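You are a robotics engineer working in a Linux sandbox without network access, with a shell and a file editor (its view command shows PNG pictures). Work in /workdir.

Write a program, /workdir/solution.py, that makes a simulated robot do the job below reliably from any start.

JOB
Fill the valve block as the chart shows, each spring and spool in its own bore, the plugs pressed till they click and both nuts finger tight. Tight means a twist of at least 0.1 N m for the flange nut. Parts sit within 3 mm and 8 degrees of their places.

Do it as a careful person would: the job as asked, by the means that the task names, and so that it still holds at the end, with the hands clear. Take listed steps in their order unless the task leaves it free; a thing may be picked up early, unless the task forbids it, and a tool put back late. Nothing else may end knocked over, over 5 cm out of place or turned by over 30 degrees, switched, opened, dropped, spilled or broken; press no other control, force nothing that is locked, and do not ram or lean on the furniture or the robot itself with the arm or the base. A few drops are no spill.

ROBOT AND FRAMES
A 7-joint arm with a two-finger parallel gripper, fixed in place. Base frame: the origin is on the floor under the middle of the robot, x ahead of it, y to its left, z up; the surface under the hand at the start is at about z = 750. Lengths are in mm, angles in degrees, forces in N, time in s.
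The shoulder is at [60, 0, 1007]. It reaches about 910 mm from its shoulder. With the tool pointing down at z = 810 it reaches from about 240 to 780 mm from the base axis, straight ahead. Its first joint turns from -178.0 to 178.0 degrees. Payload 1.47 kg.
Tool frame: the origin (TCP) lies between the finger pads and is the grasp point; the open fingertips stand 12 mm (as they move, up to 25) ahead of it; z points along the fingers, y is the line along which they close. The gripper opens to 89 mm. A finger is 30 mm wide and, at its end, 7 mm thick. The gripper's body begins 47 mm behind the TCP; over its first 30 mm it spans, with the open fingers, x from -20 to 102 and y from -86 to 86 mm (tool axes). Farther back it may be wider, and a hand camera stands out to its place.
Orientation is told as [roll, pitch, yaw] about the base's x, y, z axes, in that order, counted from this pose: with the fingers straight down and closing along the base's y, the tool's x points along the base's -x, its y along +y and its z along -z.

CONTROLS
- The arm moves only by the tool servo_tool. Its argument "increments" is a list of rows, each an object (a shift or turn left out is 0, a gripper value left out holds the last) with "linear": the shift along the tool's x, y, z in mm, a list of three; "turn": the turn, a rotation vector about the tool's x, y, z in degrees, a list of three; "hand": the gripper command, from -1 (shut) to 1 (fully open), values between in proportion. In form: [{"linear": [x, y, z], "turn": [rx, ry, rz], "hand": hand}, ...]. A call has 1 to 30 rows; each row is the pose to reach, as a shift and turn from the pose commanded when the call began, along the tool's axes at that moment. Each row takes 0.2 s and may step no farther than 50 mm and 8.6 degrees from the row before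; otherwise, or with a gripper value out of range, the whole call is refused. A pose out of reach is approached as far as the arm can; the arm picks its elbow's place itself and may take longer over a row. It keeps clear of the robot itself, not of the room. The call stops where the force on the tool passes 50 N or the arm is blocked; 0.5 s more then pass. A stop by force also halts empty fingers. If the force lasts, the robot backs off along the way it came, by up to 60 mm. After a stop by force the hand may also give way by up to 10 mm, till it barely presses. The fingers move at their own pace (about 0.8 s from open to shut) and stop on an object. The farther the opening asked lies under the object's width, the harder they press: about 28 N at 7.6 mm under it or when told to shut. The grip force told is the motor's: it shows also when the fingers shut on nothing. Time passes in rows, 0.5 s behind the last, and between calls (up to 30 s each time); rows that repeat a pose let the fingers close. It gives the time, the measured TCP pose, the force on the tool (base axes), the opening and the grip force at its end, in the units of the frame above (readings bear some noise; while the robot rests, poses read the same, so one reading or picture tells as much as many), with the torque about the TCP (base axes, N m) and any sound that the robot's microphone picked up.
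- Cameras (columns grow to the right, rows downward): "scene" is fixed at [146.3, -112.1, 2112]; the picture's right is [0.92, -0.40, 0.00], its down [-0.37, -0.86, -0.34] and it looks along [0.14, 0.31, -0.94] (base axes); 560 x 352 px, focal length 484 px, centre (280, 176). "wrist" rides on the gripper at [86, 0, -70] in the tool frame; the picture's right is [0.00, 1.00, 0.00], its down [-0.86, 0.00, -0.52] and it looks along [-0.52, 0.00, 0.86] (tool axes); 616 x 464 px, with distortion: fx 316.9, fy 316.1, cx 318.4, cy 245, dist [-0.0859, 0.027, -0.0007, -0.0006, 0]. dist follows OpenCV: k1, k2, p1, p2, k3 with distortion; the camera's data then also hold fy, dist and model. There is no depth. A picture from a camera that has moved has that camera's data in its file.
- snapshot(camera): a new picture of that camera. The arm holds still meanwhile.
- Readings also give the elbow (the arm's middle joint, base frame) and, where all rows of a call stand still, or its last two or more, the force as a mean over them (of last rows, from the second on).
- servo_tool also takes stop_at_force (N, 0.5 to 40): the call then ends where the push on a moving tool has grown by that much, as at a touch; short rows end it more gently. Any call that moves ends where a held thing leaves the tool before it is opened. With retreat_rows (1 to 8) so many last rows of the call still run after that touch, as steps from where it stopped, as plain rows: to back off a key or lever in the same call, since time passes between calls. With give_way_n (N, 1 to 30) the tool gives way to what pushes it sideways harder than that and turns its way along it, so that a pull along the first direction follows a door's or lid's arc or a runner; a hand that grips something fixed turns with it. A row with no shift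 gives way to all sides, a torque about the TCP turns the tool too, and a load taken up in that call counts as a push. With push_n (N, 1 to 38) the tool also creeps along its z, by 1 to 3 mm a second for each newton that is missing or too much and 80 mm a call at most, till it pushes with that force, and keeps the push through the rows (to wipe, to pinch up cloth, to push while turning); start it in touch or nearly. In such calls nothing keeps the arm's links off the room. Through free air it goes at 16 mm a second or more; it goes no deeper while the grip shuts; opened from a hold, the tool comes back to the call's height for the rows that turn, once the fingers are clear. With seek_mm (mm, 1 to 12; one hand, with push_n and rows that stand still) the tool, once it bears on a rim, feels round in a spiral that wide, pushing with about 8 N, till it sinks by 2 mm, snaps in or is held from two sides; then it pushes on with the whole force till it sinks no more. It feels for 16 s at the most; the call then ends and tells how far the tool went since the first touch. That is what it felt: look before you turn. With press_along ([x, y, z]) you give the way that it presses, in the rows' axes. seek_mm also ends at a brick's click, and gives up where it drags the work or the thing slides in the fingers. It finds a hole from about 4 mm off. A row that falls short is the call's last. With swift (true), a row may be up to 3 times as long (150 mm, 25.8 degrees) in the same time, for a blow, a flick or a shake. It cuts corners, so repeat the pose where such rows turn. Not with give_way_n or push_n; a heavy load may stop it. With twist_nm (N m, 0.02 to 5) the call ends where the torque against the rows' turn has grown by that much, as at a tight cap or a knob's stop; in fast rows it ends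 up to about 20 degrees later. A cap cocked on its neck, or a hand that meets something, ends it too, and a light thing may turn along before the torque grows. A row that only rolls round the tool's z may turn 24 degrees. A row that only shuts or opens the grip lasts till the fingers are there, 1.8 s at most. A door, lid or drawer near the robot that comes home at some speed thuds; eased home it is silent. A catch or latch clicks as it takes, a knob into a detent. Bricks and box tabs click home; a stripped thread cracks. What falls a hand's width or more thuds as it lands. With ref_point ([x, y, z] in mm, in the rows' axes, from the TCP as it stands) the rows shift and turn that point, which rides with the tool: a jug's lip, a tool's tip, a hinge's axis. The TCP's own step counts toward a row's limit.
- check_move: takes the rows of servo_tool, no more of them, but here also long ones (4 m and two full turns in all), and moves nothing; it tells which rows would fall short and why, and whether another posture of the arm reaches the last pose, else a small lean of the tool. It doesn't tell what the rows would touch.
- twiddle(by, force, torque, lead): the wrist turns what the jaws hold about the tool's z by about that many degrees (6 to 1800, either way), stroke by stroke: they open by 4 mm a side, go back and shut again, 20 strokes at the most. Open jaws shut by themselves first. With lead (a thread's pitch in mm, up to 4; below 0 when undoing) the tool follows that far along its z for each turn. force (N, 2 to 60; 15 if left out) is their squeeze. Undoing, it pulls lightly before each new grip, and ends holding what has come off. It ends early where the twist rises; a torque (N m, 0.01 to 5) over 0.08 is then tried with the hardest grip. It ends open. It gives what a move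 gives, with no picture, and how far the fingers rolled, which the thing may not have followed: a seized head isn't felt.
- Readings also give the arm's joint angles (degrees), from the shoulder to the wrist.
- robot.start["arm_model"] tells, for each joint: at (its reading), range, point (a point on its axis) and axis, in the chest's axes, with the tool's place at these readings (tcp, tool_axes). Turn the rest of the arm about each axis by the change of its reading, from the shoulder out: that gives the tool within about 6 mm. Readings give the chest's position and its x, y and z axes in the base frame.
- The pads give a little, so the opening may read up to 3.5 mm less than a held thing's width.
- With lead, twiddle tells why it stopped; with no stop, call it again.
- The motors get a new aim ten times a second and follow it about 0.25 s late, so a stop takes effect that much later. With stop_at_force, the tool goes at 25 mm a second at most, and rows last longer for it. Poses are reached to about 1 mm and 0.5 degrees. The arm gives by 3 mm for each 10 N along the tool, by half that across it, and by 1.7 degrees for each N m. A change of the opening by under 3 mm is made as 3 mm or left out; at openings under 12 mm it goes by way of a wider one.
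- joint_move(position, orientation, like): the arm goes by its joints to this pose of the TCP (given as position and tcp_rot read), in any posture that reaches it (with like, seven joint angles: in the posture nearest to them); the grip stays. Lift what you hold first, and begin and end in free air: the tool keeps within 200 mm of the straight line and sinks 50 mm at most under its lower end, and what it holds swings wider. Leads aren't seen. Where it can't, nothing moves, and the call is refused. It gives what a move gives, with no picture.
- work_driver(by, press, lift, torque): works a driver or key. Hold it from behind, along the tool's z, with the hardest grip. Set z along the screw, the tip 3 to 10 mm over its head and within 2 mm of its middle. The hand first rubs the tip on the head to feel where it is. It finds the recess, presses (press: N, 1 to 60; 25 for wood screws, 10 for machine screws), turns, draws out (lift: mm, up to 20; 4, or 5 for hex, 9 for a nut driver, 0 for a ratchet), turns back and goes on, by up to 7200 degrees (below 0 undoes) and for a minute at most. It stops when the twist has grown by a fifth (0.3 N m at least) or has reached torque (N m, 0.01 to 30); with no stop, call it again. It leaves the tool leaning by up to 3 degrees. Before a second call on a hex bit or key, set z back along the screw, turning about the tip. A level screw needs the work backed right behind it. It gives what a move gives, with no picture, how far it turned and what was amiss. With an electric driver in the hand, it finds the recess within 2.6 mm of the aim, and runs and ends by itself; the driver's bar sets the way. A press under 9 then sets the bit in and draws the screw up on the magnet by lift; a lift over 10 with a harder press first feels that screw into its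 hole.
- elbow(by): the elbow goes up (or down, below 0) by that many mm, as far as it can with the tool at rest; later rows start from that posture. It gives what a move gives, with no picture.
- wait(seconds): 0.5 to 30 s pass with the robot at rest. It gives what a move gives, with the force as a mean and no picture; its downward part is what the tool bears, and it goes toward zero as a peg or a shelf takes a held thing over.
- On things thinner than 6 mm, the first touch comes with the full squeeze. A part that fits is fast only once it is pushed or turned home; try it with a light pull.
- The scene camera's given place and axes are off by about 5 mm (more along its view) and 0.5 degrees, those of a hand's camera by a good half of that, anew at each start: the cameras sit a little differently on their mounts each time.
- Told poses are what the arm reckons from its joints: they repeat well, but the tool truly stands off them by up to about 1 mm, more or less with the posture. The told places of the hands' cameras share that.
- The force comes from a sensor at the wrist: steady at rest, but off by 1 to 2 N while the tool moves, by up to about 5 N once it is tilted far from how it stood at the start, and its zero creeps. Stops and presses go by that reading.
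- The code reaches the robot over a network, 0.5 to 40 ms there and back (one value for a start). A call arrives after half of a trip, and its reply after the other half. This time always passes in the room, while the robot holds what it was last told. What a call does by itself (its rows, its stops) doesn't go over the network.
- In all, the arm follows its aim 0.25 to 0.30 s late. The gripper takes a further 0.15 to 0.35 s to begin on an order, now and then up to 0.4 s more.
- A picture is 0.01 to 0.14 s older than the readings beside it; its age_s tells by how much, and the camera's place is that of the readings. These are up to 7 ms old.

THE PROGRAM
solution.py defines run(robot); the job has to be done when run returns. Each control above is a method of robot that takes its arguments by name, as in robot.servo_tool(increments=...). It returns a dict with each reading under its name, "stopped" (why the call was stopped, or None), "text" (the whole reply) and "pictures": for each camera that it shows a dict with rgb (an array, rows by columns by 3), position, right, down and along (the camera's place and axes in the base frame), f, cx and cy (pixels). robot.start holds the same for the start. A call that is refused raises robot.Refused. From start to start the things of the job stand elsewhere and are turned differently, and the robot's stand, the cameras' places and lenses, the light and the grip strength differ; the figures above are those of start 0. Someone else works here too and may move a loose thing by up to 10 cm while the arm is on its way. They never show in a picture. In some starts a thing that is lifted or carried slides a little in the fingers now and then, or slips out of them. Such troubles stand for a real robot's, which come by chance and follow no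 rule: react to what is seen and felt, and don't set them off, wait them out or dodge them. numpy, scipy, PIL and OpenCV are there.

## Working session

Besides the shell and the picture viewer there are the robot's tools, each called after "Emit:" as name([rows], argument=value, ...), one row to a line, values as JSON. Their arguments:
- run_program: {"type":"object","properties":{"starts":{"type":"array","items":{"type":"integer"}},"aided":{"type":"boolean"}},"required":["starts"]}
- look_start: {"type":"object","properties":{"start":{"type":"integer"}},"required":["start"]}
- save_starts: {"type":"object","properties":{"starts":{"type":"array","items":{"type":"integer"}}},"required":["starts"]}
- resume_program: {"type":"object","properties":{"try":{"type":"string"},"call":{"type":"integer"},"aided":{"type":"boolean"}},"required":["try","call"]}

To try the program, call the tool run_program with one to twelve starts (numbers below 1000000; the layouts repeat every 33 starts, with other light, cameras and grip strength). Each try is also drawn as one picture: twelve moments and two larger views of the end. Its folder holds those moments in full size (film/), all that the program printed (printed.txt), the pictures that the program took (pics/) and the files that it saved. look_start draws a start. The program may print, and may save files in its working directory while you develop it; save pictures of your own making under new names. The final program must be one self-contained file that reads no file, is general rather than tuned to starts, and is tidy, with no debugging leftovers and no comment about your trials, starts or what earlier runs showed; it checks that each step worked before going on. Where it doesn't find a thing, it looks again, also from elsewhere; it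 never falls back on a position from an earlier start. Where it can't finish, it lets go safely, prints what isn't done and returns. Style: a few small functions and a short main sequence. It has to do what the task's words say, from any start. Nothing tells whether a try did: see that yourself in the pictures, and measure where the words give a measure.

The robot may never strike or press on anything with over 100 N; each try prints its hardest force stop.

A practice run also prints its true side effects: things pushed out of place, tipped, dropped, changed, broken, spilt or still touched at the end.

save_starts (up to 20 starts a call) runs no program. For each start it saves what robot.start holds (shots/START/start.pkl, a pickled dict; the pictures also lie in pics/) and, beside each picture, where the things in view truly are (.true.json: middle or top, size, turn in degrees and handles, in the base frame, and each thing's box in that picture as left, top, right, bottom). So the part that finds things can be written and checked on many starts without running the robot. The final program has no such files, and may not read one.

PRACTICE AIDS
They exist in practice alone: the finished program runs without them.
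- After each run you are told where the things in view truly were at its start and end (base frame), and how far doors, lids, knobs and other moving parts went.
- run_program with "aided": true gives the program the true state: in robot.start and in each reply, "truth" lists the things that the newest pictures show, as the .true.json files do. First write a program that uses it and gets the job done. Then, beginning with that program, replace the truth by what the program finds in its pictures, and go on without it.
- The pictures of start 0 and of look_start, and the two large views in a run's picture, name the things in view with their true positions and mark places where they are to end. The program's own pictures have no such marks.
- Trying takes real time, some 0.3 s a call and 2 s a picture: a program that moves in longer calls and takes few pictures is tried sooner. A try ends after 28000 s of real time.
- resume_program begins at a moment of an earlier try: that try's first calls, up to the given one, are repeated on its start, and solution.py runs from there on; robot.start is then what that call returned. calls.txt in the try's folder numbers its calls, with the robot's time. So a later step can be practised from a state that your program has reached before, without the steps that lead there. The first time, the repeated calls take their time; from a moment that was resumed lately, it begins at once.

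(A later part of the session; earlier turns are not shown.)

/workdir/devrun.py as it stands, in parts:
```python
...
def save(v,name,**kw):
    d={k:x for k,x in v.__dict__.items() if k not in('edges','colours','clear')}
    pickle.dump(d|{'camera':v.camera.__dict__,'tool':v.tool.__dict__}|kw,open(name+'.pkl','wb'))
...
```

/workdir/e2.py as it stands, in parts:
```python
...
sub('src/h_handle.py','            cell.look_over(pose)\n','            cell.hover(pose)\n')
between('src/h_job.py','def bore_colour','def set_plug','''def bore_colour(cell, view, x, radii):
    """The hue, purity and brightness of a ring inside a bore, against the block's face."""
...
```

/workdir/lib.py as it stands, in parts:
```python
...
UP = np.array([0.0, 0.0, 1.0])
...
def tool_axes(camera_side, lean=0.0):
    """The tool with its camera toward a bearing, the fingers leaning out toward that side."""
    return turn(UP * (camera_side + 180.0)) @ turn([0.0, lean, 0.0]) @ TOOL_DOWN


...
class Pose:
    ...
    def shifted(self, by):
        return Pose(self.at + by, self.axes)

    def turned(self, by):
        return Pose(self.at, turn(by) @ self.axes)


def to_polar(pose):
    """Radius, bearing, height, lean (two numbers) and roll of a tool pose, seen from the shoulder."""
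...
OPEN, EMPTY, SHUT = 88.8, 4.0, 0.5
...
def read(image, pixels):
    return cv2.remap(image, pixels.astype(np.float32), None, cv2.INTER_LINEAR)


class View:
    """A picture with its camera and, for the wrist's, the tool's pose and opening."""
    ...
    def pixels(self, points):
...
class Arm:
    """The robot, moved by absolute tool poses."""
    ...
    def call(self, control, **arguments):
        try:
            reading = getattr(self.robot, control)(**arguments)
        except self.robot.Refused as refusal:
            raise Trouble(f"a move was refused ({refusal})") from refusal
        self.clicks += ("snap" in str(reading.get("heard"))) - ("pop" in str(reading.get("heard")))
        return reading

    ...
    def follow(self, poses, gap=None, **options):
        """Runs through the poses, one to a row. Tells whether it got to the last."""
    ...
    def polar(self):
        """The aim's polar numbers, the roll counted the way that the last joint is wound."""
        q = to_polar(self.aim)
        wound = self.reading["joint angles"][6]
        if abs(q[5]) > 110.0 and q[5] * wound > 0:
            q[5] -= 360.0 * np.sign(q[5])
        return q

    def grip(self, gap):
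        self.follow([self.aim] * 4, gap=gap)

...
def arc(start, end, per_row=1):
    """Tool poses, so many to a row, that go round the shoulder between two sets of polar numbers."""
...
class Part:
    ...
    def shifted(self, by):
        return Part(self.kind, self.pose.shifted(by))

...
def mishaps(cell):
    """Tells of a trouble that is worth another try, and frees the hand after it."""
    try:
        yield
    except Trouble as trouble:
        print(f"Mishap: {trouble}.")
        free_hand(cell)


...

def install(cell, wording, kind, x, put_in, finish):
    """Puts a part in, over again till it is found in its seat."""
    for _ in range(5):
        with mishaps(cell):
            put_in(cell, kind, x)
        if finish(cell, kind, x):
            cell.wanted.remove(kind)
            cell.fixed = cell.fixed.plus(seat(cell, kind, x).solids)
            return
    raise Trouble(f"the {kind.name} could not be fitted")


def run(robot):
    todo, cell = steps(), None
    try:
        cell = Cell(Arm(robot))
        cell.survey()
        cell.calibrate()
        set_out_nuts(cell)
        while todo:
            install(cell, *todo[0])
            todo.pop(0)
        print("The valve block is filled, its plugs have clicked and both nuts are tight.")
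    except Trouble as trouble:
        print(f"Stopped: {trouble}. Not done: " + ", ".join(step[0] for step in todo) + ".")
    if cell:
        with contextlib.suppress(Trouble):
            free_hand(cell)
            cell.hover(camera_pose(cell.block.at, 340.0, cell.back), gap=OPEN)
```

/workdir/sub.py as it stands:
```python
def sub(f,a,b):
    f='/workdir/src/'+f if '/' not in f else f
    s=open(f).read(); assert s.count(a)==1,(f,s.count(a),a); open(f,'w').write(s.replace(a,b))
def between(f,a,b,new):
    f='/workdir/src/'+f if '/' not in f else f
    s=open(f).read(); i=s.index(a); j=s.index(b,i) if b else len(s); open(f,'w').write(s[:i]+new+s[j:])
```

View /workdir/start0/pics/000_scene.png

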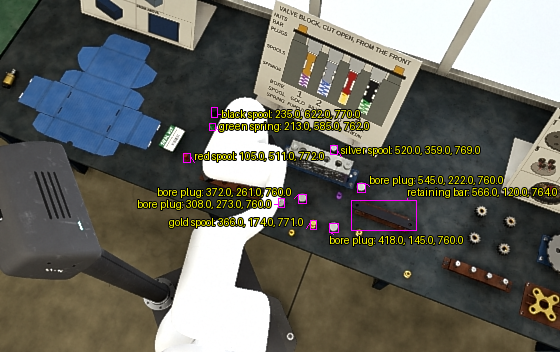

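```bash
cd /workdir && python - <<'E'
from sub import sub
f='src/h_job.py'
sub(f,'def install(cell, wording, kind, x, put_in, finish):','def install(cell, kind, x, put_in, finish):')
sub(f,'''            install(cell, *todo[0])
''','''            install(cell, *todo[0][1:])
''')
sub(f,'''    except Trouble as trouble:
        print(f"Stopped:''','''    except Exception as trouble:
        print(f"Stopped:''')
E
./build.sh && cp lib.py solution.py && python -c "import solution" && tail -22 solution.py && md5sum solution.py
```

```text
            cell.fixed = cell.fixed.plus(seat(cell, kind, x).solids)
            return
    raise Trouble(f"the {kind.name} could not be fitted")


def run(robot):
    todo, cell = steps(), None
    try:
        cell = Cell(Arm(robot))
        cell.survey()
        cell.calibrate()
        set_out_nuts(cell)
        while todo:
            install(cell, *todo[0][1:])
            todo.pop(0)
        print("The valve block is filled, its plugs have clicked and both nuts are tight.")
    except Exception as trouble:
        print(f"Stopped: {trouble}. Not done: " + ", ".join(step[0] for step in todo) + ".")
    if cell:
        with contextlib.suppress(Trouble):
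            free_hand(cell)
            cell.hover(camera_pose(cell.block.at, 340.0, cell.back), gap=OPEN)
0bbf9d7153d511b6dd4e9cb93a89cb79  solution.py
```

Emit:
run_program(starts=[101,104,107,110,113,116,119,122,125,128,131,133])

```text
start 101: the program ran to its end; ended at 1445 s after 683 calls; force stops 0; side effects: none; picture: runs/026_start101/film.png
truly, at the start (base frame, mm): purple spring middle [487.0, 14.0, 761.0], turned 51.0 degrees; gold spool middle [652.0, 102.0, 771.0], turned 60.0 degrees; blue spring middle [391.0, 38.0, 763.0], turned 90.0 degrees; silver spool middle [685.0, -8.0, 769.0], turned 132.0 degrees; yellow spring middle [608.0, -145.0, 766.0], turned -61.0 degrees; green spring middle [700.0, 256.0, 762.0], turned -147.0 degrees; black spool middle [405.0, -116.0, 770.0], turned 4.0 degrees; retaining bar middle [535.0, -265.0, 764.0], turned -90.0 degrees; bore plug middle [453.0, -383.0, 760.0], turned -29.0 degrees; bore plug middle [599.0, -299.0, 760.0], turned -29.0 degrees; bore plug middle [546.0, -34.0, 760.0], turned -55.0 degrees; bore plug middle [467.0, -325.0, 760.0], turned -45.0 degrees; flange nut middle [456.0, -45.0, 755.0], turned 71.0 degrees; flange nut middle [740.0, -251.0, 755.0], turned 129.0 degrees
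truly, at the end (base frame, mm): retaining bar middle [611.0, -40.0, 849.0], turned -90.0 degrees; flange nut middle [610.0, 40.0, 857.0], turned 52.0 degrees; flange nut middle [610.0, -120.0, 857.0], turned 115.0 degrees; valve chart middle [847.0, 49.0, 908.0], turned -85.0 degrees
truly, parts that move: blue mailer right inner wall turns from 90 (shut) to 0 (open) degrees: 0 at the start, 0 to 0 on the way, 0 at the end; blue mailer right wall top turns from 90 (shut) to 0 (open) degrees: 0 at the start, 0 to 0 on the way, 0 at the end; blue mailer right front ear turns from 90 (shut) to 0 (open) degrees: -0 at the start, -0 to -0 on the way, -0 at the end; blue mailer right outer wall turns from 90 (shut) to 0 (open) degrees: -0 at the start, -0 to -0 on the way, -0 at the end; blue mailer right lid wing turns from 90 (shut) to 0 (open) degrees: 0 at the start, 0 to 0 on the way, 0 at the end; blue mailer right back ear turns from 90 (shut) to 0 (open) degrees: 0 at the start, 0 to 0 on the way, 0 at the end
Mishap: there is no way to take hold of the yellow spring.
The valve block is filled, its plugs have clicked and both nuts are tight.

start 104: the program ran to its end; ended at 1470 s after 725 calls; force stops 0; side effects: none; picture: runs/026_start104/film.png
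truly, at the start (base frame, mm): purple spring middle [222.0, 503.0, 761.0], turned 141.0 degrees; gold spool middle [534.0, 325.0, 771.0], turned 150.0 degrees; blue spring middle [286.0, 403.0, 763.0], turned -46.0 degrees; silver spool middle [612.0, 277.0, 769.0], turned 36.0 degrees; yellow spring middle [498.0, 549.0, 760.0], turned -23.0 degrees; red spool middle [311.0, 384.0, 772.0], turned -49.0 degrees; green spring middle [422.0, 272.0, 762.0], turned -68.0 degrees; black spool middle [232.0, 554.0, 770.0], turned -150.0 degrees; retaining bar middle [707.0, 191.0, 764.0], turned -45.0 degrees; bore plug middle [514.0, 195.0, 760.0], turned 45.0 degrees; bore plug middle [730.0, 358.0, 760.0], turned -142.0 degrees; bore plug middle [752.0, 243.0, 760.0], turned -149.0 degrees; bore plug middle [719.0, 296.0, 760.0], turned 54.0 degrees; flange nut middle [480.0, 382.0, 755.0], turned 58.0 degrees; flange nut middle [834.0, 199.0, 755.0], turned 31.0 degrees; seal kit middle [226.0, 665.0, 759.0], turned 41.0 degrees
truly, at the end (base frame, mm): retaining bar middle [602.0, 403.0, 849.0], turned -45.0 degrees; flange nut middle [658.0, 346.0, 857.0], turned 173.0 degrees; flange nut middle [544.0, 460.0, 857.0], turned 54.0 degrees; valve chart middle [815.0, 532.0, 908.0], turned -29.0 degrees
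truly, parts that move: blue mailer right inner wall turns from 90 (shut) to 0 (open) degrees: 0 at the start, 0 to 0 on the way, 0 at the end; blue mailer right wall top turns from 90 (shut) to 0 (open) degrees: 0 at the start, 0 to 0 on the way, 0 at the end; blue mailer right back ear turns from 90 (shut) to 0 (open) degrees: 0 at the start, 0 to 0 on the way, 0 at the end; blue mailer right outer wall turns from 90 (shut) to 0 (open) degrees: -0 at the start, -0 to -0 on the way, -0 at the end; blue mailer right front ear turns from 90 (shut) to 0 (open) degrees: -0 at the start, -0 to -0 on the way, -0 at the end; blue mailer right lid wing turns from 90 (shut) to 0 (open) degrees: 0 at the start, 0 to 0 on the way, 0 at the end
Mishap: the flange nut slipped out of the fingers.
The valve block is filled, its plugs have clicked and both nuts are tight.

start 107: the program ran to its end; ended at 1303 s after 617 calls; force stops 0; side effects: none; picture: runs/026_start107/film.png
truly, at the start (base frame, mm): purple spring middle [386.0, 298.0, 761.0], turned 4.0 degrees; gold spool middle [223.0, 562.0, 771.0], turned -159.0 degrees; blue spring middle [471.0, 294.0, 763.0], turned 33.0 degrees; silver spool middle [179.0, 494.0, 769.0], turned 79.0 degrees; red spool middle [453.0, 471.0, 772.0], turned -121.0 degrees; green spring middle [662.0, 202.0, 762.0], turned 132.0 degrees; black spool middle [253.0, 322.0, 770.0], turned 156.0 degrees; retaining bar middle [636.0, 120.0, 764.0], turned -45.0 degrees; bore plug middle [333.0, 229.0, 760.0], turned -160.0 degrees; bore plug middle [568.0, 422.0, 760.0], turned -28.0 degrees; bore plug middle [663.0, -34.0, 760.0], turned 153.0 degrees; bore plug middle [530.0, 231.0, 760.0], turned -173.0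 degrees; flange nut middle [442.0, 208.0, 755.0], turned -161.0 degrees; flange nut middle [408.0, 241.0, 755.0], turned 38.0 degrees
truly, at the end (base frame, mm): retaining bar middle [530.0, 333.0, 849.0], turned -45.0 degrees; flange nut middle [587.0, 276.0, 857.0], turned 178.0 degrees; flange nut middle [474.0, 389.0, 857.0], turned 39.0 degrees; valve chart middle [697.0, 516.0, 908.0], turned -52.0 degrees
truly, parts that move: blue mailer right inner wall turns from 90 (shut) to 0 (open) degrees: 0 at the start, 0 to 0 on the way, 0 at the end; blue mailer right wall top turns from 90 (shut) to 0 (open) degrees: 0 at the start, 0 to 0 on the way, 0 at the end; blue mailer right front ear turns from 90 (shut) to 0 (open) degrees: -0 at the start, -0 to -0 on the way, -0 at the end; blue mailer right outer wall turns from 90 (shut) to 0 (open) degrees: -0 at the start, -0 to -0 on the way, -0 at the end
The valve block is filled, its plugs have clicked and both nuts are tight.

start 110: the program ran to its end; ended at 1310 s after 626 calls; force stops 0; side effects: none; picture: runs/026_start110/film.png
truly, at the start (base frame, mm): purple spring middle [480.0, 242.0, 761.0], turned -146.0 degrees; gold spool middle [506.0, 457.0, 777.0], turned 137.0 degrees; blue spring middle [476.0, 582.0, 763.0], turned -134.0 degrees; silver spool middle [331.0, 628.0, 769.0], turned -124.0 degrees; yellow spring middle [699.0, 444.0, 760.0], turned -122.0 degrees; red spool middle [275.0, 442.0, 772.0], turned -64.0 degrees; green spring middle [312.0, 663.0, 762.0], turned 127.0 degrees; black spool middle [479.0, 379.0, 770.0], turned 149.0 degrees; retaining bar middle [707.0, 191.0, 764.0], turned -45.0 degrees; bore plug middle [640.0, 476.0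, 760.0], turned 170.0 degrees; bore plug middle [729.0, 404.0, 760.0], turned -19.0 degrees; bore plug middle [528.0, 298.0, 760.0], turned -86.0 degrees; bore plug middle [510.0, 180.0, 760.0], turned -22.0 degrees; flange nut middle [615.0, 271.0, 755.0], turned 133.0 degrees; flange nut middle [604.0, 168.0, 755.0], turned -179.0 degrees
truly, at the end (base frame, mm): retaining bar middle [601.0, 403.0, 849.0], turned -45.0 degrees; flange nut middle [544.0, 460.0, 857.0], turned 115.0 degrees; flange nut middle [658.0, 346.0, 857.0], turned 174.0 degrees; valve chart middle [769.0, 570.0, 908.0], turned -43.0 degrees
truly, parts that move: blue mailer right inner wall turns from 90 (shut) to 0 (open) degrees: 0 at the start, 0 to 0 on the way, 0 at the end
The valve block is filled, its plugs have clicked and both nuts are tight.

start 113: the program ran to its end; ended at 1358 s after 668 calls; force stops 0; side effects: none; picture: runs/026_start113/film.png
truly, at the start (base frame, mm): purple spring middle [413.0, 464.0, 765.0], turned 86.0 degrees; gold spool middle [366.0, 712.0, 771.0], turned -79.0 degrees; blue spring middle [236.0, 482.0, 763.0], turned -175.0 degrees; silver spool middle [246.0, 651.0, 769.0], turned 9.0 degrees; yellow spring middle [440.0, 579.0, 760.0], turned -53.0 degrees; red spool middle [549.0, 535.0, 772.0], turned -24.0 degrees; green spring middle [490.0, 332.0, 762.0], turned 88.0 degrees; black spool middle [314.0, 483.0, 768.0], turned -156.0 degrees; retaining bar middle [672.0, 226.0, 764.0], turned -45.0 degrees; bore plug middle [797.0, 94.0, 760.0], turned -95.0 degrees; bore plug middle [711.0, 112.0, 760.0], turned -117.0 degrees; bore plug middle [555.0, 217.0, 760.0], turned 175.0 degrees; bore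 plug middle [415.0, 357.0, 760.0], turned 173.0 degrees; flange nut middle [596.0, 129.0, 755.0], turned 91.0 degrees; flange nut middle [522.0, 363.0, 755.0], turned -3.0 degrees
truly, at the end (base frame, mm): retaining bar middle [566.0, 438.0, 849.0], turned -45.0 degrees; flange nut middle [509.0, 495.0, 857.0], turned 117.0 degrees; flange nut middle [622.0, 382.0, 857.0], turned 99.0 degrees; valve chart middle [719.0, 603.0, 908.0], turned -37.0 degrees
truly, parts that move: blue mailer right inner wall turns from 90 (shut) to 0 (open) degrees: 0 at the start, 0 to 0 on the way, 0 at the end; blue mailer right wall top turns from 90 (shut) to 0 (open) degrees: 0 at the start, 0 to 0 on the way, 0 at the end; blue mailer right back ear turns from 90 (shut) to 0 (open) degrees: 0 at the start, 0 to 0 on the way, 0 at the end; blue mailer right front ear turns from 90 (shut) to 0 (open) degrees: -0 at the start, -0 to -0 on the way, -0 at the end; blue mailer right outer wall turns from 90 (shut) to 0 (open) degrees: -0 at the start, -0 to -0 on the way, -0 at the end
The valve block is filled, its plugs have clicked and both nuts are tight.

start 116: the program ran to its end; ended at 1370 s after 634 calls; force stops 0; side effects: none; picture: runs/026_start116/film.png
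truly, at the start (base frame, mm): purple spring middle [421.0, 212.0, 761.0], turned 134.0 degrees; gold spool middle [521.0, 290.0, 771.0], turned 62.0 degrees; blue spring middle [410.0, 423.0, 763.0], turned -45.0 degrees; silver spool middle [263.0, 358.0, 769.0], turned -87.0 degrees; yellow spring middle [464.0, 297.0, 760.0], turned 2.0 degrees; red spool middle [435.0, 648.0, 772.0], turned -43.0 degrees; green spring middle [479.0, 586.0, 762.0], turned -75.0 degrees; black spool middle [187.0, 464.0, 770.0], turned -82.0 degrees; retaining bar middle [636.0, 191.0, 764.0], turned -45.0 degrees; bore plug middle [831.0, 188.0, 760.0], turned 63.0 degrees; bore plug middle [604.0, 102.0, 760.0], turned 88.0 degrees; bore plug middle [775.0, 135.0, 760.0], turned 45.0 degrees; bore plug middle [438.0, 375.0, 760.0], turned -17.0 degrees; flange nut middle [480.0, 336.0, 755.0], turned -112.0 degrees; flange nut middle [684.0, 352.0, 755.0], turned 81.0 degrees
truly, at the end (base frame, mm): retaining bar middle [531.0, 403.0, 849.0], turned -45.0 degrees; flange nut middle [587.0, 346.0, 857.0], turned -88.0 degrees; flange nut middle [474.0, 460.0, 857.0], turned -169.0 degrees; valve chart middle [760.0, 508.0, 908.0], turned -52.0 degrees
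The valve block is filled, its plugs have clicked and both nuts are tight.

start 119: the program ran to its end; ended at 2187 s after 1202 calls; force stops 0; side effects: none; picture: runs/026_start119/film.png
truly, at the start (base frame, mm): purple spring middle [630.0, 0.0, 761.0], turned 142.0 degrees; gold spool middle [415.0, 261.0, 771.0], turned -96.0 degrees; blue spring middle [415.0, 226.0, 763.0], turned 19.0 degrees; silver spool middle [689.0, 105.0, 769.0], turned -30.0 degrees; yellow spring middle [423.0, 397.0, 760.0], turned 34.0 degrees; red spool middle [471.0, 250.0, 772.0], turned 49.0 degrees; green spring middle [379.0, 284.0, 762.0], turned 69.0 degrees; black spool middle [492.0, 206.0, 770.0], turned -89.0 degrees; retaining bar middle [535.0, -65.0, 764.0], turned -90.0 degrees; bore plug middle [686.0, 267.0, 760.0], turned -86.0 degrees; bore plug middle [412.0, 164.0, 760.0], turned 175.0 degrees; bore plug middle [425.0, 36.0, 760.0], turned -171.0 degrees; bore plug middle [708.0, -153.0, 760.0], turned -97.0 degrees; flange nut middle [607.0, -41.0, 755.0], turned -41.0 degrees; flange nut middle [559.0, 196.0, 755.0], turned -4.0 degrees
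truly, at the end (base frame, mm): retaining bar middle [609.0, 160.0, 849.0], turned 90.0 degrees; flange nut middle [610.0, 240.0, 857.0], turned -19.0 degrees; flange nut middle [610.0, 80.0, 857.0], turned -56.0 degrees; valve chart middle [830.0, 173.0, 908.0], turned -89.0 degrees
Mishap: the gold spool slipped out of the fingers.
Mishap: the hand did not get where it was going.
Mishap: the hand did not get where it was going.
The valve block is filled, its plugs have clicked and both nuts are tight.

start 122: the program ran to its end; ended at 1760 s after 920 calls; force stops 0; side effects: none; picture: runs/026_start122/film.png
truly, at the start (base frame, mm): purple spring middle [405.0, 592.0, 761.0], turned 147.0 degrees; gold spool middle [536.0, 438.0, 771.0], turned -147.0 degrees; blue spring middle [599.0, 537.0, 763.0], turned 59.0 degrees; silver spool middle [422.0, 461.0, 769.0], turned 62.0 degrees; yellow spring middle [492.0, 441.0, 760.0], turned -28.0 degrees; red spool middle [670.0, 595.0, 772.0], turned 79.0 degrees; green spring middle [388.0, 344.0, 762.0], turned -73.0 degrees; black spool middle [546.0, 701.0, 758.0], turned -180.0 degrees; retaining bar middle [535.0, 135.0, 764.0], turned -90.0 degrees; bore plug middle [541.0, 392.0, 760.0], turned 156.0 degrees; bore plug middle [626.0, 129.0, 760.0], turned -26.0 degrees; bore plug middle [427.0, 142.0, 760.0], turned 6.0 degrees; bore plug middle [718.0, 33.0, 760.0], turned -62.0 degrees; flange nut middle [480.0, 4.0, 755.0], turned -171.0 degrees; flange nut middle [535.0, 297.0, 755.0], turned -48.0 degrees
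truly, at the end (base frame, mm): retaining bar middle [610.0, 361.0, 849.0], turned -90.0 degrees; flange nut middle [610.0, 280.0, 857.0], turned 159.0 degrees; flange nut middle [610.0, 440.0, 857.0], turned 176.0 degrees; valve chart middle [817.0, 336.0, 908.0], turned -94.0 degrees
truly, parts that move: blue mailer right inner wall turns from 90 (shut) to 0 (open) degrees: 0 at the start, 0 to 0 on the way, 0 at the end; blue mailer right wall top turns from 90 (shut) to 0 (open) degrees: 0 at the start, 0 to 0 on the way, 0 at the end
Mishap: the gold spool slipped out of the fingers.
Mishap: the hand met something on its way down to the black spool.
Mishap: the flange nut slipped out of the fingers.
The valve block is filled, its plugs have clicked and both nuts are tight.

start 125: the program ran to its end; ended at 1365 s after 655 calls; force stops 0; side effects: none; picture: runs/026_start125/film.png
truly, at the start (base frame, mm): purple spring middle [139.0, 567.0, 761.0], turned -161.0 degrees; gold spool middle [172.0, 404.0, 771.0], turned 175.0 degrees; blue spring middle [179.0, 599.0, 763.0], turned -106.0 degrees; silver spool middle [402.0, 304.0, 769.0], turned 136.0 degrees; yellow spring middle [508.0, 62.0, 760.0], turned 4.0 degrees; red spool middle [416.0, 511.0, 772.0], turned -4.0 degrees; green spring middle [381.0, 474.0, 762.0], turned 15.0 degrees; black spool middle [208.0, 382.0, 770.0], turned 151.0 degrees; retaining bar middle [601.0, 156.0, 764.0], turned -45.0 degrees; bore plug middle [635.0, 223.0, 760.0], turned -139.0 degrees; bore plug middle [584.0, 44.0, 760.0], turned -28.0 degrees; bore plug middle [750.0, 336.0, 760.0], turned 83.0 degrees; bore plug middle [617.0, 10.0, 760.0], turned -26.0 degrees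; flange nut middle [716.0, 68.0, 755.0], turned -101.0 degrees
truly, at the end (base frame, mm): retaining bar middle [496.0, 368.0, 849.0], turned -45.0 degrees; flange nut middle [552.0, 311.0, 857.0], turned -80.0 degrees; flange nut middle [438.0, 424.0, 857.0], turned -66.0 degrees; valve chart middle [590.0, 591.0, 908.0], turned -55.0 degrees
truly, parts that move: blue mailer right inner wall turns from 90 (shut) to 0 (open) degrees: 0 at the start, 0 to 0 on the way, 0 at the end; blue mailer right wall top turns from 90 (shut) to 0 (open) degrees: 0 at the start, 0 to 0 on the way, 0 at the end; blue mailer right back ear turns from 90 (shut) to 0 (open) degrees: 0 at the start, 0 to 0 on the way, 0 at the end; blue mailer right front ear turns from 90 (shut) to 0 (open) degrees: -0 at the start, -0 to -0 on the way, -0 at the end; blue mailer right outer wall turns from 90 (shut) to 0 (open) degrees: -0 at the start, -0 to -0 on the way, -0 at the end
The valve block is filled, its plugs have clicked and both nuts are tight.

start 128: the program ran to its end; ended at 1681 s after 867 calls; force stops 0; side effects: none; picture: runs/026_start128/film.png
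truly, at the start (base frame, mm): purple spring middle [471.0, 286.0, 761.0], turned 100.0 degrees; gold spool middle [429.0, 573.0, 771.0], turned 107.0 degrees; blue spring middle [360.0, 228.0, 763.0], turned -52.0 degrees; silver spool middle [431.0, 539.0, 769.0], turned -77.0 degrees; yellow spring middle [352.0, 329.0, 760.0], turned 130.0 degrees; red spool middle [437.0, 265.0, 772.0], turned 117.0 degrees; green spring middle [507.0, 227.0, 762.0], turned 73.0 degrees; black spool middle [352.0, 423.0, 770.0], turned 112.0 degrees; retaining bar middle [485.0, -15.0, 764.0], turned -90.0 degrees; bore plug middle [428.0, 44.0, 760.0], turned -88.0 degrees; bore plug middle [459.0, 161.0, 760.0], turned -174.0 degrees; bore plug middle [388.0, 153.0, 760.0], turned -97.0 degrees; bore plug middle [575.0, -46.0, 760.0], turned 47.0 degrees; flange nut middle [563.0, 55.0, 755.0], turned 0.0 degrees; flange nut middle [372.0, 99.0, 755.0], turned 9.0 degrees
truly, at the end (base frame, mm): retaining bar middle [560.0, 209.0, 849.0], turned 90.0 degrees; flange nut middle [560.0, 130.0, 857.0], turned 27.0 degrees; flange nut middle [560.0, 290.0, 857.0], turned 4.0 degrees; valve chart middle [777.0, 94.0, 908.0], turned -78.0 degrees
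truly, parts that move: blue mailer right inner wall turns from 90 (shut) to 0 (open) degrees: 0 at the start, 0 to 0 on the way, 0 at the end; blue mailer right wall top turns from 90 (shut) to 0 (open) degrees: 0 at the start, 0 to 0 on the way, 0 at the end
Mishap: the gold spool slipped out of the fingers.
Mishap: the silver spool slipped out of the fingers.
Mishap: the bore plug slipped out of the fingers.
The valve block is filled, its plugs have clicked and both nuts are tight.

start 131: the program ran to its end; ended at 1312 s after 621 calls; force stops 0; side effects: none; picture: runs/026_start131/film.png
truly, at the start (base frame, mm): purple spring middle [421.0, 519.0, 761.0], turned -154.0 degrees; gold spool middle [579.0, 269.0, 771.0], turned 96.0 degrees; blue spring middle [507.0, 322.0, 763.0], turned 21.0 degrees; silver spool middle [229.0, 442.0, 769.0], turned 15.0 degrees; yellow spring middle [428.0, 328.0, 760.0], turned 151.0 degrees; red spool middle [277.0, 490.0, 772.0], turned 85.0 degrees; green spring middle [513.0, 275.0, 762.0], turned -62.0 degrees; black spool middle [484.0, 225.0, 770.0], turned 172.0 degrees; retaining bar middle [707.0, 120.0, 764.0], turned -45.0 degrees; bore plug middle [527.0, 113.0, 760.0], turned -159.0 degrees; bore plug middle [519.0, 179.0, 760.0], turned -68.0 degrees; bore plug middle [653.0, -16.0, 760.0], turned -4.0 degrees; bore plug middle [625.0, 240.0, 760.0], turned 106.0 degrees; flange nut middle [460.0, 465.0, 755.0], turned 171.0 degrees; flange nut middle [584.0, 174.0, 755.0], turned 71.0 degrees
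truly, at the end (base frame, mm): retaining bar middle [601.0, 332.0, 849.0], turned -45.0 degrees; flange nut middle [544.0, 389.0, 857.0], turned 153.0 degrees; flange nut middle [658.0, 276.0, 857.0], turned 64.0 degrees; valve chart middle [777.0, 442.0, 908.0], turned -38.0 degrees
The valve block is filled, its plugs have clicked and both nuts are tight.

start 133: the program ran to its end; ended at 1353 s after 686 calls; force stops 0; side effects: none; picture: runs/026_start133/film.png
truly, at the start (base frame, mm): gold spool middle [502.0, 255.0, 771.0], turned 66.0 degrees; blue spring middle [344.0, 550.0, 763.0], turned -128.0 degrees; silver spool middle [418.0, 543.0, 769.0], turned 11.0 degrees; yellow spring middle [548.0, 199.0, 760.0], turned 76.0 degrees; red spool middle [391.0, 221.0, 772.0], turned 137.0 degrees; green spring middle [571.0, 53.0, 762.0], turned -47.0 degrees; black spool middle [511.0, 175.0, 770.0], turned 118.0 degrees; retaining bar middle [672.0, 85.0, 764.0], turned -45.0 degrees; bore plug middle [533.0, 92.0, 760.0], turned -54.0 degrees; bore plug middle [438.0, 212.0, 760.0], turned -172.0 degrees; bore plug middle [660.0, 301.0, 760.0], turned 50.0 degrees; bore plug middle [416.0, 128.0, 760.0], turned 146.0 degrees; flange nut middle [712.0, 200.0, 755.0], turned -169.0 degrees; flange nut middle [714.0, 127.0, 755.0], turned -136.0 degrees; valve chart middle [633.0, 537.0, 908.0], turned -42.0 degrees; seal kit middle [191.0, 559.0, 759.0], turned 41.0 degrees
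truly, at the end (base frame, mm): retaining bar middle [566.0, 297.0, 849.0], turned -45.0 degrees; flange nut middle [509.0, 354.0, 857.0], turned -168.0 degrees; flange nut middle [622.0, 240.0, 857.0], turned -141.0 degrees; valve chart middle [633.0, 537.0, 908.0], turned -42.0 degrees
truly, parts that move: blue mailer right inner wall turns from 90 (shut) to 0 (open) degrees: 0 at the start, 0 to 0 on the way, 0 at the end; blue mailer right wall top turns from 90 (shut) to 0 (open) degrees: 0 at the start, 0 to 0 on the way, 0 at the end; blue mailer right back ear turns from 90 (shut) to 0 (open) degrees: 0 at the start, 0 to 0 on the way, 0 at the end; blue mailer right outer wall turns from 90 (shut) to 0 (open) degrees: -0 at the start, -0 to -0 on the way, -0 at the end
Mishap: the fingers missed the bore plug.
The valve block is filled, its plugs have clicked and both nuts are tight.
```

```bash
cd /workdir && ls runs/026_start101 runs/026_start101/film && ls runs/026_start101/pics | tail -5 && ls runs/026_start101/pics | wc -l && tail -30 runs/026_start101/calls.txt | cut -c1-260
```

```text
runs/026_start101:
calls.txt
film
film.png
pics
printed.txt
solution.py

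runs/026_start101/film:
00_0s.png
01_39s.png
02_87s.png
03_127s.png
04_183s.png
05_297s.png
06_447s.png
07_692s.png
08_812s.png
09_950s.png
10_1236s.png
11_1445s.png
720_wrist.png
734_wrist.json
734_wrist.png
738_wrist.json
738_wrist.png
176
654 1324.9 s check_move
655 1327.2 s servo_tool
656 1328.2 s wait
657 1328.2 s snapshot
658 1328.3 s check_move
659 1332.4 s servo_tool
660 1333.4 s wait
661 1333.4 s snapshot
662 1333.6 s check_move
663 1334.7 s servo_tool
664 1335.9 s servo_tool
665 1338.0 s servo_tool
666 1378.6 s twiddle
667 1422.1 s twiddle
668 1423.5 s servo_tool
669 1425.2 s servo_tool
670 1425.5 s check_move
671 1430.0 s servo_tool
672 1430.8 s servo_tool
673 1431.8 s wait
674 1431.8 s snapshot
675 1431.8 s check_move
676 1435.9 s servo_tool
677 1436.9 s wait
678 1437.0 s snapshot
679 1438.4 s servo_tool
680 1440.2 s servo_tool
681 1442.5 s servo_tool
682 1442.6 s check_move
683 1444.5 s servo_tool
```

View /workdir/runs/026_start119/film.png

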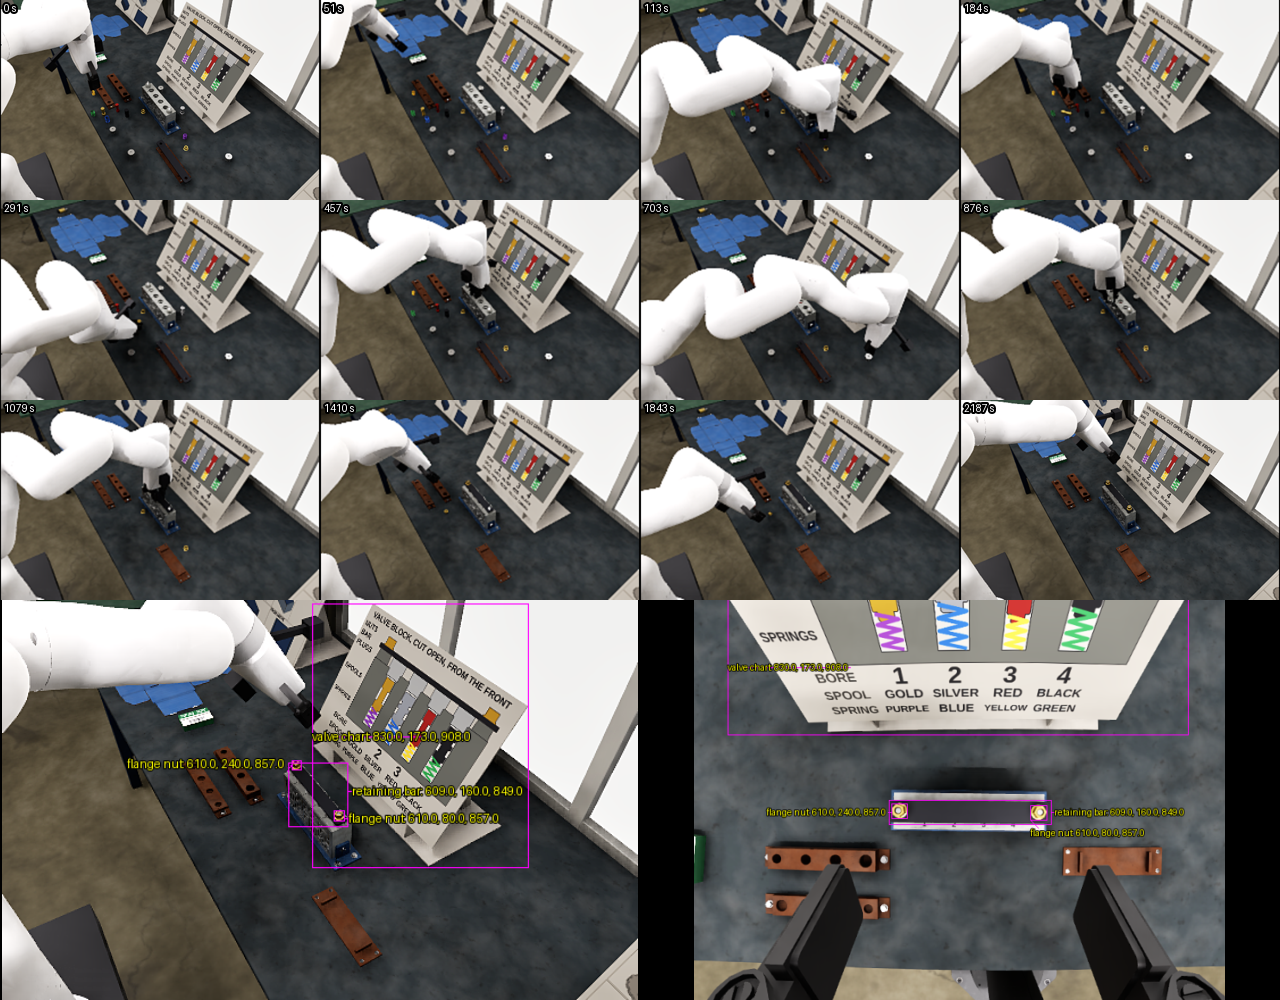

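```bash
cd /workdir && cat > bores.py <<'E'
import sys,glob,json,numpy as np,cv2
from PIL import Image
import lib
ends={101:((610,40),(610,-120)),104:((544,460),(658,346)),107:((474,389),(587,276)),110:((544,460),(658,346)),113:((509,495),(622,382)),116:((474,460),(587,346)),119:((610,240),(610,80)),122:((610,440),(610,280)),125:((438,424),(552,311)),128:((560,290),(560,130)),131:((544,389),(658,276)),133:((509,354),(622,240))}
if len(sys.argv)>2: ends=eval(sys.argv[2])
rows=[]
for s,(a,b) in ends.items():
    a,b=np.array(a,float),np.array(b,float);m=(a+b)/2;u=(b-a)/np.linalg.norm(b-a)
    tiles=[]
    for f in sorted(glob.glob(f'runs/{sys.argv[1]}_start{s}/pics/*_wrist.json'),key=lambda f:int(f.split('/')[-1].split('_')[0])):
        j=json.load(open(f))
        p=np.array(j['position'])
        for n,x in enumerate(lib.BORE_X,1):
            c=m+u*x
            if np.linalg.norm(p[:2]-c)<7 and abs(p[2]-954)<12:
                j['rgb']=np.array(Image.open(f[:-4]+'png').convert('RGB'))
                v=lib.View(j)
                px=v.pixels(np.array([*c,834.]))
                t=cv2.getRectSubPix(v.rgb,(90,90),(float(px[0]),float(px[1])))
                t=cv2.resize(t,(100,100)); 
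                t=(255*(t/255.)**0.7).astype(np.uint8)
                cv2.putText(t,f'{s} b{n}',(1,10),0,0.38,(255,0,0),1)
                tiles.append(t)
    print(s,len(tiles))
    rows.append(tiles)
W=max(map(len,rows))
Image.fromarray(np.vstack([np.hstack(r+[np.zeros((100,100,3),np.uint8)]*(W-len(r))) for r in rows])).save('bores.png')
E
python bores.py 026
```

```text
101 10
104 8
107 8
110 8
113 9
116 8
119 9
122 10
125 8
128 10
131 8
133 8
```

View /workdir/bores.png

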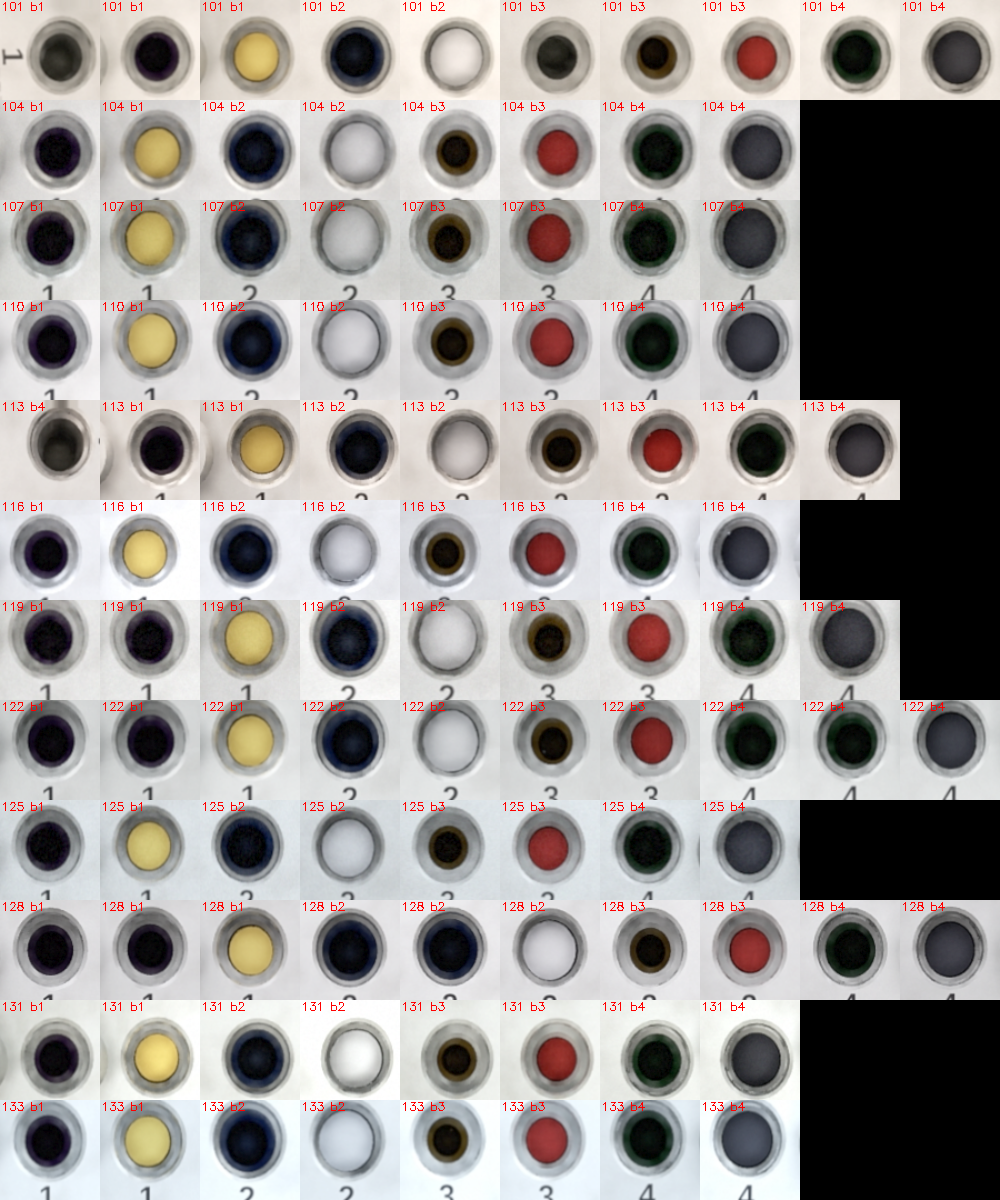

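```bash
cd /workdir && cat > ends.py <<'E'
import sys,glob,numpy as np
from PIL import Image,ImageDraw
fs=sorted(glob.glob(f'runs/{sys.argv[1]}_start*/film.png'))
W,H=400,300
M=Image.new('RGB',(W*4,H*((len(fs)+3)//4)))
for i,f in enumerate(fs):
    im=Image.open(f).convert('RGB').crop((694,600,1226,1000)).resize((W,H))
    ImageDraw.Draw(im).text((4,H-14),f.split('/')[1],fill=(255,0,0))
    M.paste(im,(W*(i%4),H*(i//4)))
M.save('ends.png')
E
python ends.py 026; grep -n "joint_move\|elbow" runs/026_start119/calls.txt | tr '\n' ';' | cut -c1-3000
```

```text
23:23 33.6 s elbow;146:146 209.6 s elbow;198:198 301.8 s joint_move;276:276 428.8 s elbow;285:285 440.5 s elbow;557:557 910.1 s elbow;574:574 924.5 s elbow;593:593 960.3 s elbow;602:602 973.2 s elbow;758:758 1390.2 s elbow;801:801 1457.8 s elbow;808:808 1473.2 s elbow;811:811 1475.9 s elbow;814:814 1477.8 s elbow;827:827 1509.1 s joint_move;845:845 1527.9 s elbow;889:889 1594.1 s elbow;895:895 1608.5 s elbow;912:912 1642.9 s joint_move;930:930 1663.4 s elbow;983:983 1753.2 s elbow;989:989 1761.1 s elbow;994:994 1765.6 s elbow;1007:1007 1776.6 s elbow;1012:1012 1780.8 s elbow;1052:1052 1845.1 s elbow;1057:1057 1850.3 s elbow;1100:1100 1905.4 s elbow;1111:1111 1931.6 s elbow;1117:1117 1939.8 s elbow;1122:1122 1944.1 s elbow;1152:1152 1973.4 s elbow;1173:1173 2066.7 s elbow;
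```

View /workdir/ends.png

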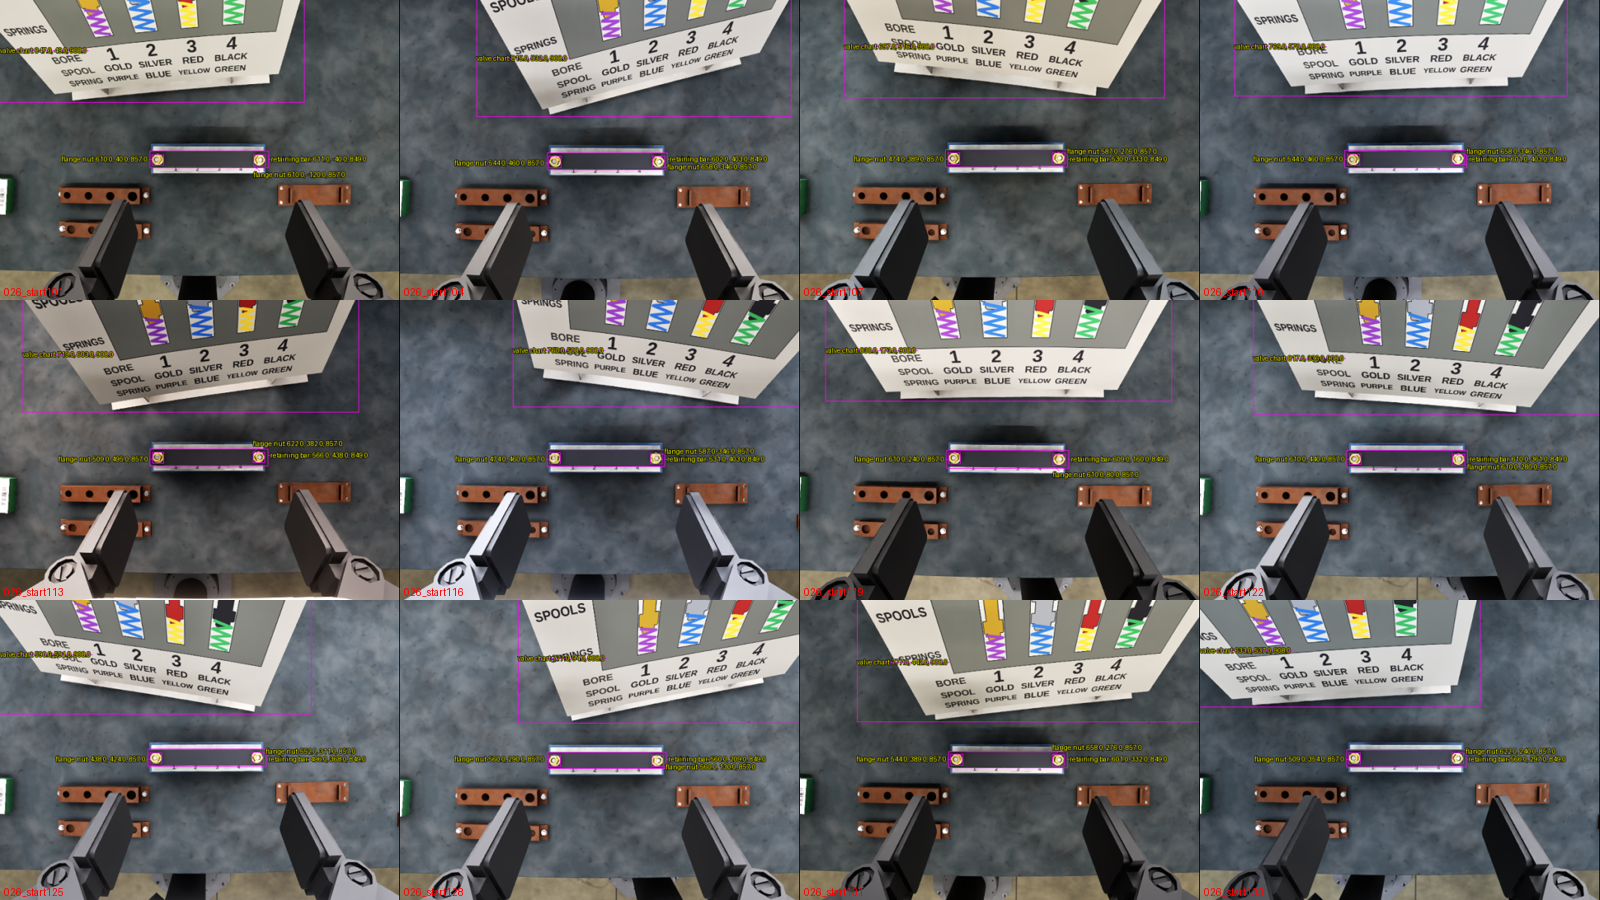

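```bash
cd /workdir && cp solution.py final_v1.py && cat > probe.py <<'E'


def run(robot):
    arm = Arm(robot)
    def nuts():
        arm.call("wait", seconds=0.5)
        r = arm.call("snapshot", camera="wrist")
        return [t for t in r["truth"] if "nut" in str(t.get("name"))]
    first = nuts()
    print(first)
    home = arm.aim
    for t in first:
        at = np.array(t["middle"], float)
        yaw = t["turn"] if "turn" in t else 0
        top = Pose(np.r_[at[:2], 940.0], tool_axes(0.0))
        arm.follow(arc(arm.polar(), to_polar(top)), gap=24.0)
        low = Pose(np.r_[at[:2], 880.0], top.axes)
        arm.follow([low.shifted(UP * h) for h in (40, 20, 10, 5, 0, 0)])
        gaps = []
        for a in (0, -15, -30, -45):
            arm.follow([low.turned(UP * a)] * 1 if a == 0 else [low.turned(UP * (a + 7.5)), low.turned(UP * a), low.turned(UP * a)])
            arm.grip(0.0)
            gaps.append((arm.gap, a))
            arm.grip(24.0)
        a0 = min(gaps)[1]
        arm.follow([low.turned(UP * a) for a in np.linspace(-45, a0, 8)])
        zero = arm.call("wait", seconds=0.5)["wrist_torque"][2]
        arm.grip(0.0)
        out = []
        for a in range(0, 26, 2):
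            arm.follow([low.turned(UP * (a0 - a))] * 3)
            out.append((a, round(arm.reading["wrist_torque"][2] - zero, 2), arm.gap))
        print("gaps", gaps, "\nturn, torque, gap", out)
        arm.grip(24.0)
        arm.follow([arm.aim.shifted(UP * h) for h in (10, 30, 60)])
    arm.follow(arc(arm.polar(), to_polar(home)), gap=OPEN)
    print(nuts())
E
(cat lib.py probe.py) > solution.py; python -c "import solution"; ls shots/0/pics | head; python -c "
import json;d=json.load(open('shots/0/pics/000_wrist.true.json'));print(str(d)[:600])"
```

```text
000_scene.json
000_scene.png
000_scene.true.json
000_wrist.json
000_wrist.png
000_wrist.true.json
{'time_s': 0.0, 'things': [{'name': 'purple spring', 'centre': [476.0, 225.0, 761.0], 'size': [14.0, 14.0, 22.0], 'yaw': -93.0, 'tilt': 0, 'foot_top_z': [750.0, 772.0], 'box': [282, 280, 291, 295]}, {'name': 'gold spool', 'centre': [366.0, 174.0, 771.0], 'size': [14.0, 14.0, 43.0], 'yaw': 30.0, 'tilt': 0, 'foot_top_z': [750.0, 793.0], 'box': [237, 221, 252, 243]}, {'name': 'blue spring', 'centre': [224.0, 239.0, 763.0], 'size': [17.0, 17.0, 26.0], 'yaw': -150.0, 'tilt': 0, 'foot_top_z': [750.0, 776.0], 'box': [280, 114, 295, 131]}, {'name': 'silver spool', 'centre': [520.0, 359.0, 769.0], 'siz
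```

```bash
cd /workdir && sed -i 's/t\["middle"\]/t["centre"]/; s/return \[t for t in r\["truth"\] if "nut" in str(t.get("name"))\]/tr = r["truth"]; tr = tr["things"] if isinstance(tr, dict) else tr\n        return [{k: t[k] for k in ("name", "centre", "yaw")} for t in tr if "nut" in str(t.get("name"))]/' probe.py && (cat lib.py probe.py) > solution.py; python -c "import solution"
```

```text
(no output)
```

Emit:
resume_program(try="026_start131", call=621, aided=true)

```text
start 131: the program ran to its end; ended at 1412 s after 69 calls; force stops 0; side effects: none; picture: runs/027_start131/film.png
truly, at the start (base frame, mm): purple spring middle [421.0, 519.0, 761.0], turned -154.0 degrees; gold spool middle [579.0, 269.0, 771.0], turned 96.0 degrees; blue spring middle [507.0, 322.0, 763.0], turned 21.0 degrees; silver spool middle [229.0, 442.0, 769.0], turned 15.0 degrees; yellow spring middle [428.0, 328.0, 760.0], turned 151.0 degrees; red spool middle [277.0, 490.0, 772.0], turned 85.0 degrees; green spring middle [513.0, 275.0, 762.0], turned -62.0 degrees; black spool middle [484.0, 225.0, 770.0], turned 172.0 degrees; retaining bar middle [707.0, 120.0, 764.0], turned -45.0 degrees; bore plug middle [527.0, 113.0, 760.0], turned -159.0 degrees; bore plug middle [519.0, 179.0, 760.0], turned -68.0 degrees; bore plug middle [653.0, -16.0, 760.0], turned -4.0 degrees; bore plug middle [625.0, 240.0, 760.0], turned 106.0 degrees; flange nut middle [460.0, 465.0, 755.0], turned 171.0 degrees; flange nut middle [584.0, 174.0, 755.0], turned 71.0 degrees
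truly, at the end (base frame, mm): retaining bar middle [601.0, 332.0, 849.0], turned -45.0 degrees; flange nut middle [544.0, 389.0, 857.0], turned 150.0 degrees; flange nut middle [658.0, 276.0, 857.0], turned 62.0 degrees; valve chart middle [777.0, 442.0, 908.0], turned -38.0 degrees
[{'name': 'flange nut', 'centre': [544.0, 389.0, 857.0], 'yaw': 153.0}, {'name': 'flange nut', 'centre': [658.0, 276.0, 857.0], 'yaw': 64.0}]
gaps [(13.2, 0), (14.7, -15), (14.7, -30), (14.3, -45)] 
turn, torque, gap [(0, 0.11, 13.2), (2, 0.23, 13.6), (4, 0.17, 13.6), (6, 0.15, 13.6), (8, 0.16, 14.1), (10, 0.18, 14.1), (12, 0.15, 14.3), (14, 0.14, 14.3), (16, 0.15, 14.3), (18, 0.15, 14.7), (20, 0.14, 14.7), (22, 0.14, 14.7), (24, 0.12, 14.7)]
gaps [(14.7, 0), (14.1, -15), (13.6, -30), (14.7, -45)] 
turn, torque, gap [(0, 0.11, 13.6), (2, 0.19, 13.6), (4, 0.16, 13.6), (6, 0.18, 14.1), (8, 0.17, 14.1), (10, 0.16, 14.3), (12, 0.14, 14.3), (14, 0.19, 14.3), (16, 0.08, 14.7), (18, 0.15, 14.7), (20, 0.15, 14.7), (22, 0.13, 14.7), (24, 0.11, 14.7)]
[{'name': 'flange nut', 'centre': [544.0, 389.0, 857.0], 'yaw': 150.0}, {'name': 'flange nut', 'centre': [658.0, 276.0, 857.0], 'yaw': 62.0}]
```

```bash
cd /workdir && python - <<'E'
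s=open('probe.py').read()
s=s.replace('''        zero = arm.call("wait", seconds=0.5)["wrist_torque"][2]
''','''        zero = arm.call("wait", seconds=1.0)["wrist_torque"][2]
        ctl = []
        for a in range(0, 10, 2):
            arm.follow([low.turned(UP * (a0 - a))] * 3)
            ctl.append(round(arm.call("wait", seconds=1.0)["wrist_torque"][2] - zero, 2))
        print("zero", zero, "open hand", ctl)
        arm.follow([low.turned(UP * a) for a in np.linspace(a0 - 8, a0, 4)])
''')
s=s.replace('''range(0, 26, 2):
            arm.follow([low.turned(UP * (a0 - a))] * 3)
            out.append((a, round(arm.reading["wrist_torque"][2] - zero, 2), arm.gap))''','''range(0, 10, 1):
            arm.follow([low.turned(UP * (a0 - a))] * 3)
            out.append((a, round(arm.call("wait", seconds=1.0)["wrist_torque"][2] - zero, 2), arm.gap))''')
s=s.replace('''        arm.grip(24.0)
        arm.follow([arm.aim.shifted''','''        arm.grip(24.0)
        print("released", round(arm.call("wait", seconds=1.0)["wrist_torque"][2] - zero, 2))
        arm.follow([arm.aim.shifted''')
open('probe.py','w').write(s)
E
(cat lib.py probe.py) > solution.py; python -c "import solution"
```

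```text
(no output)
```

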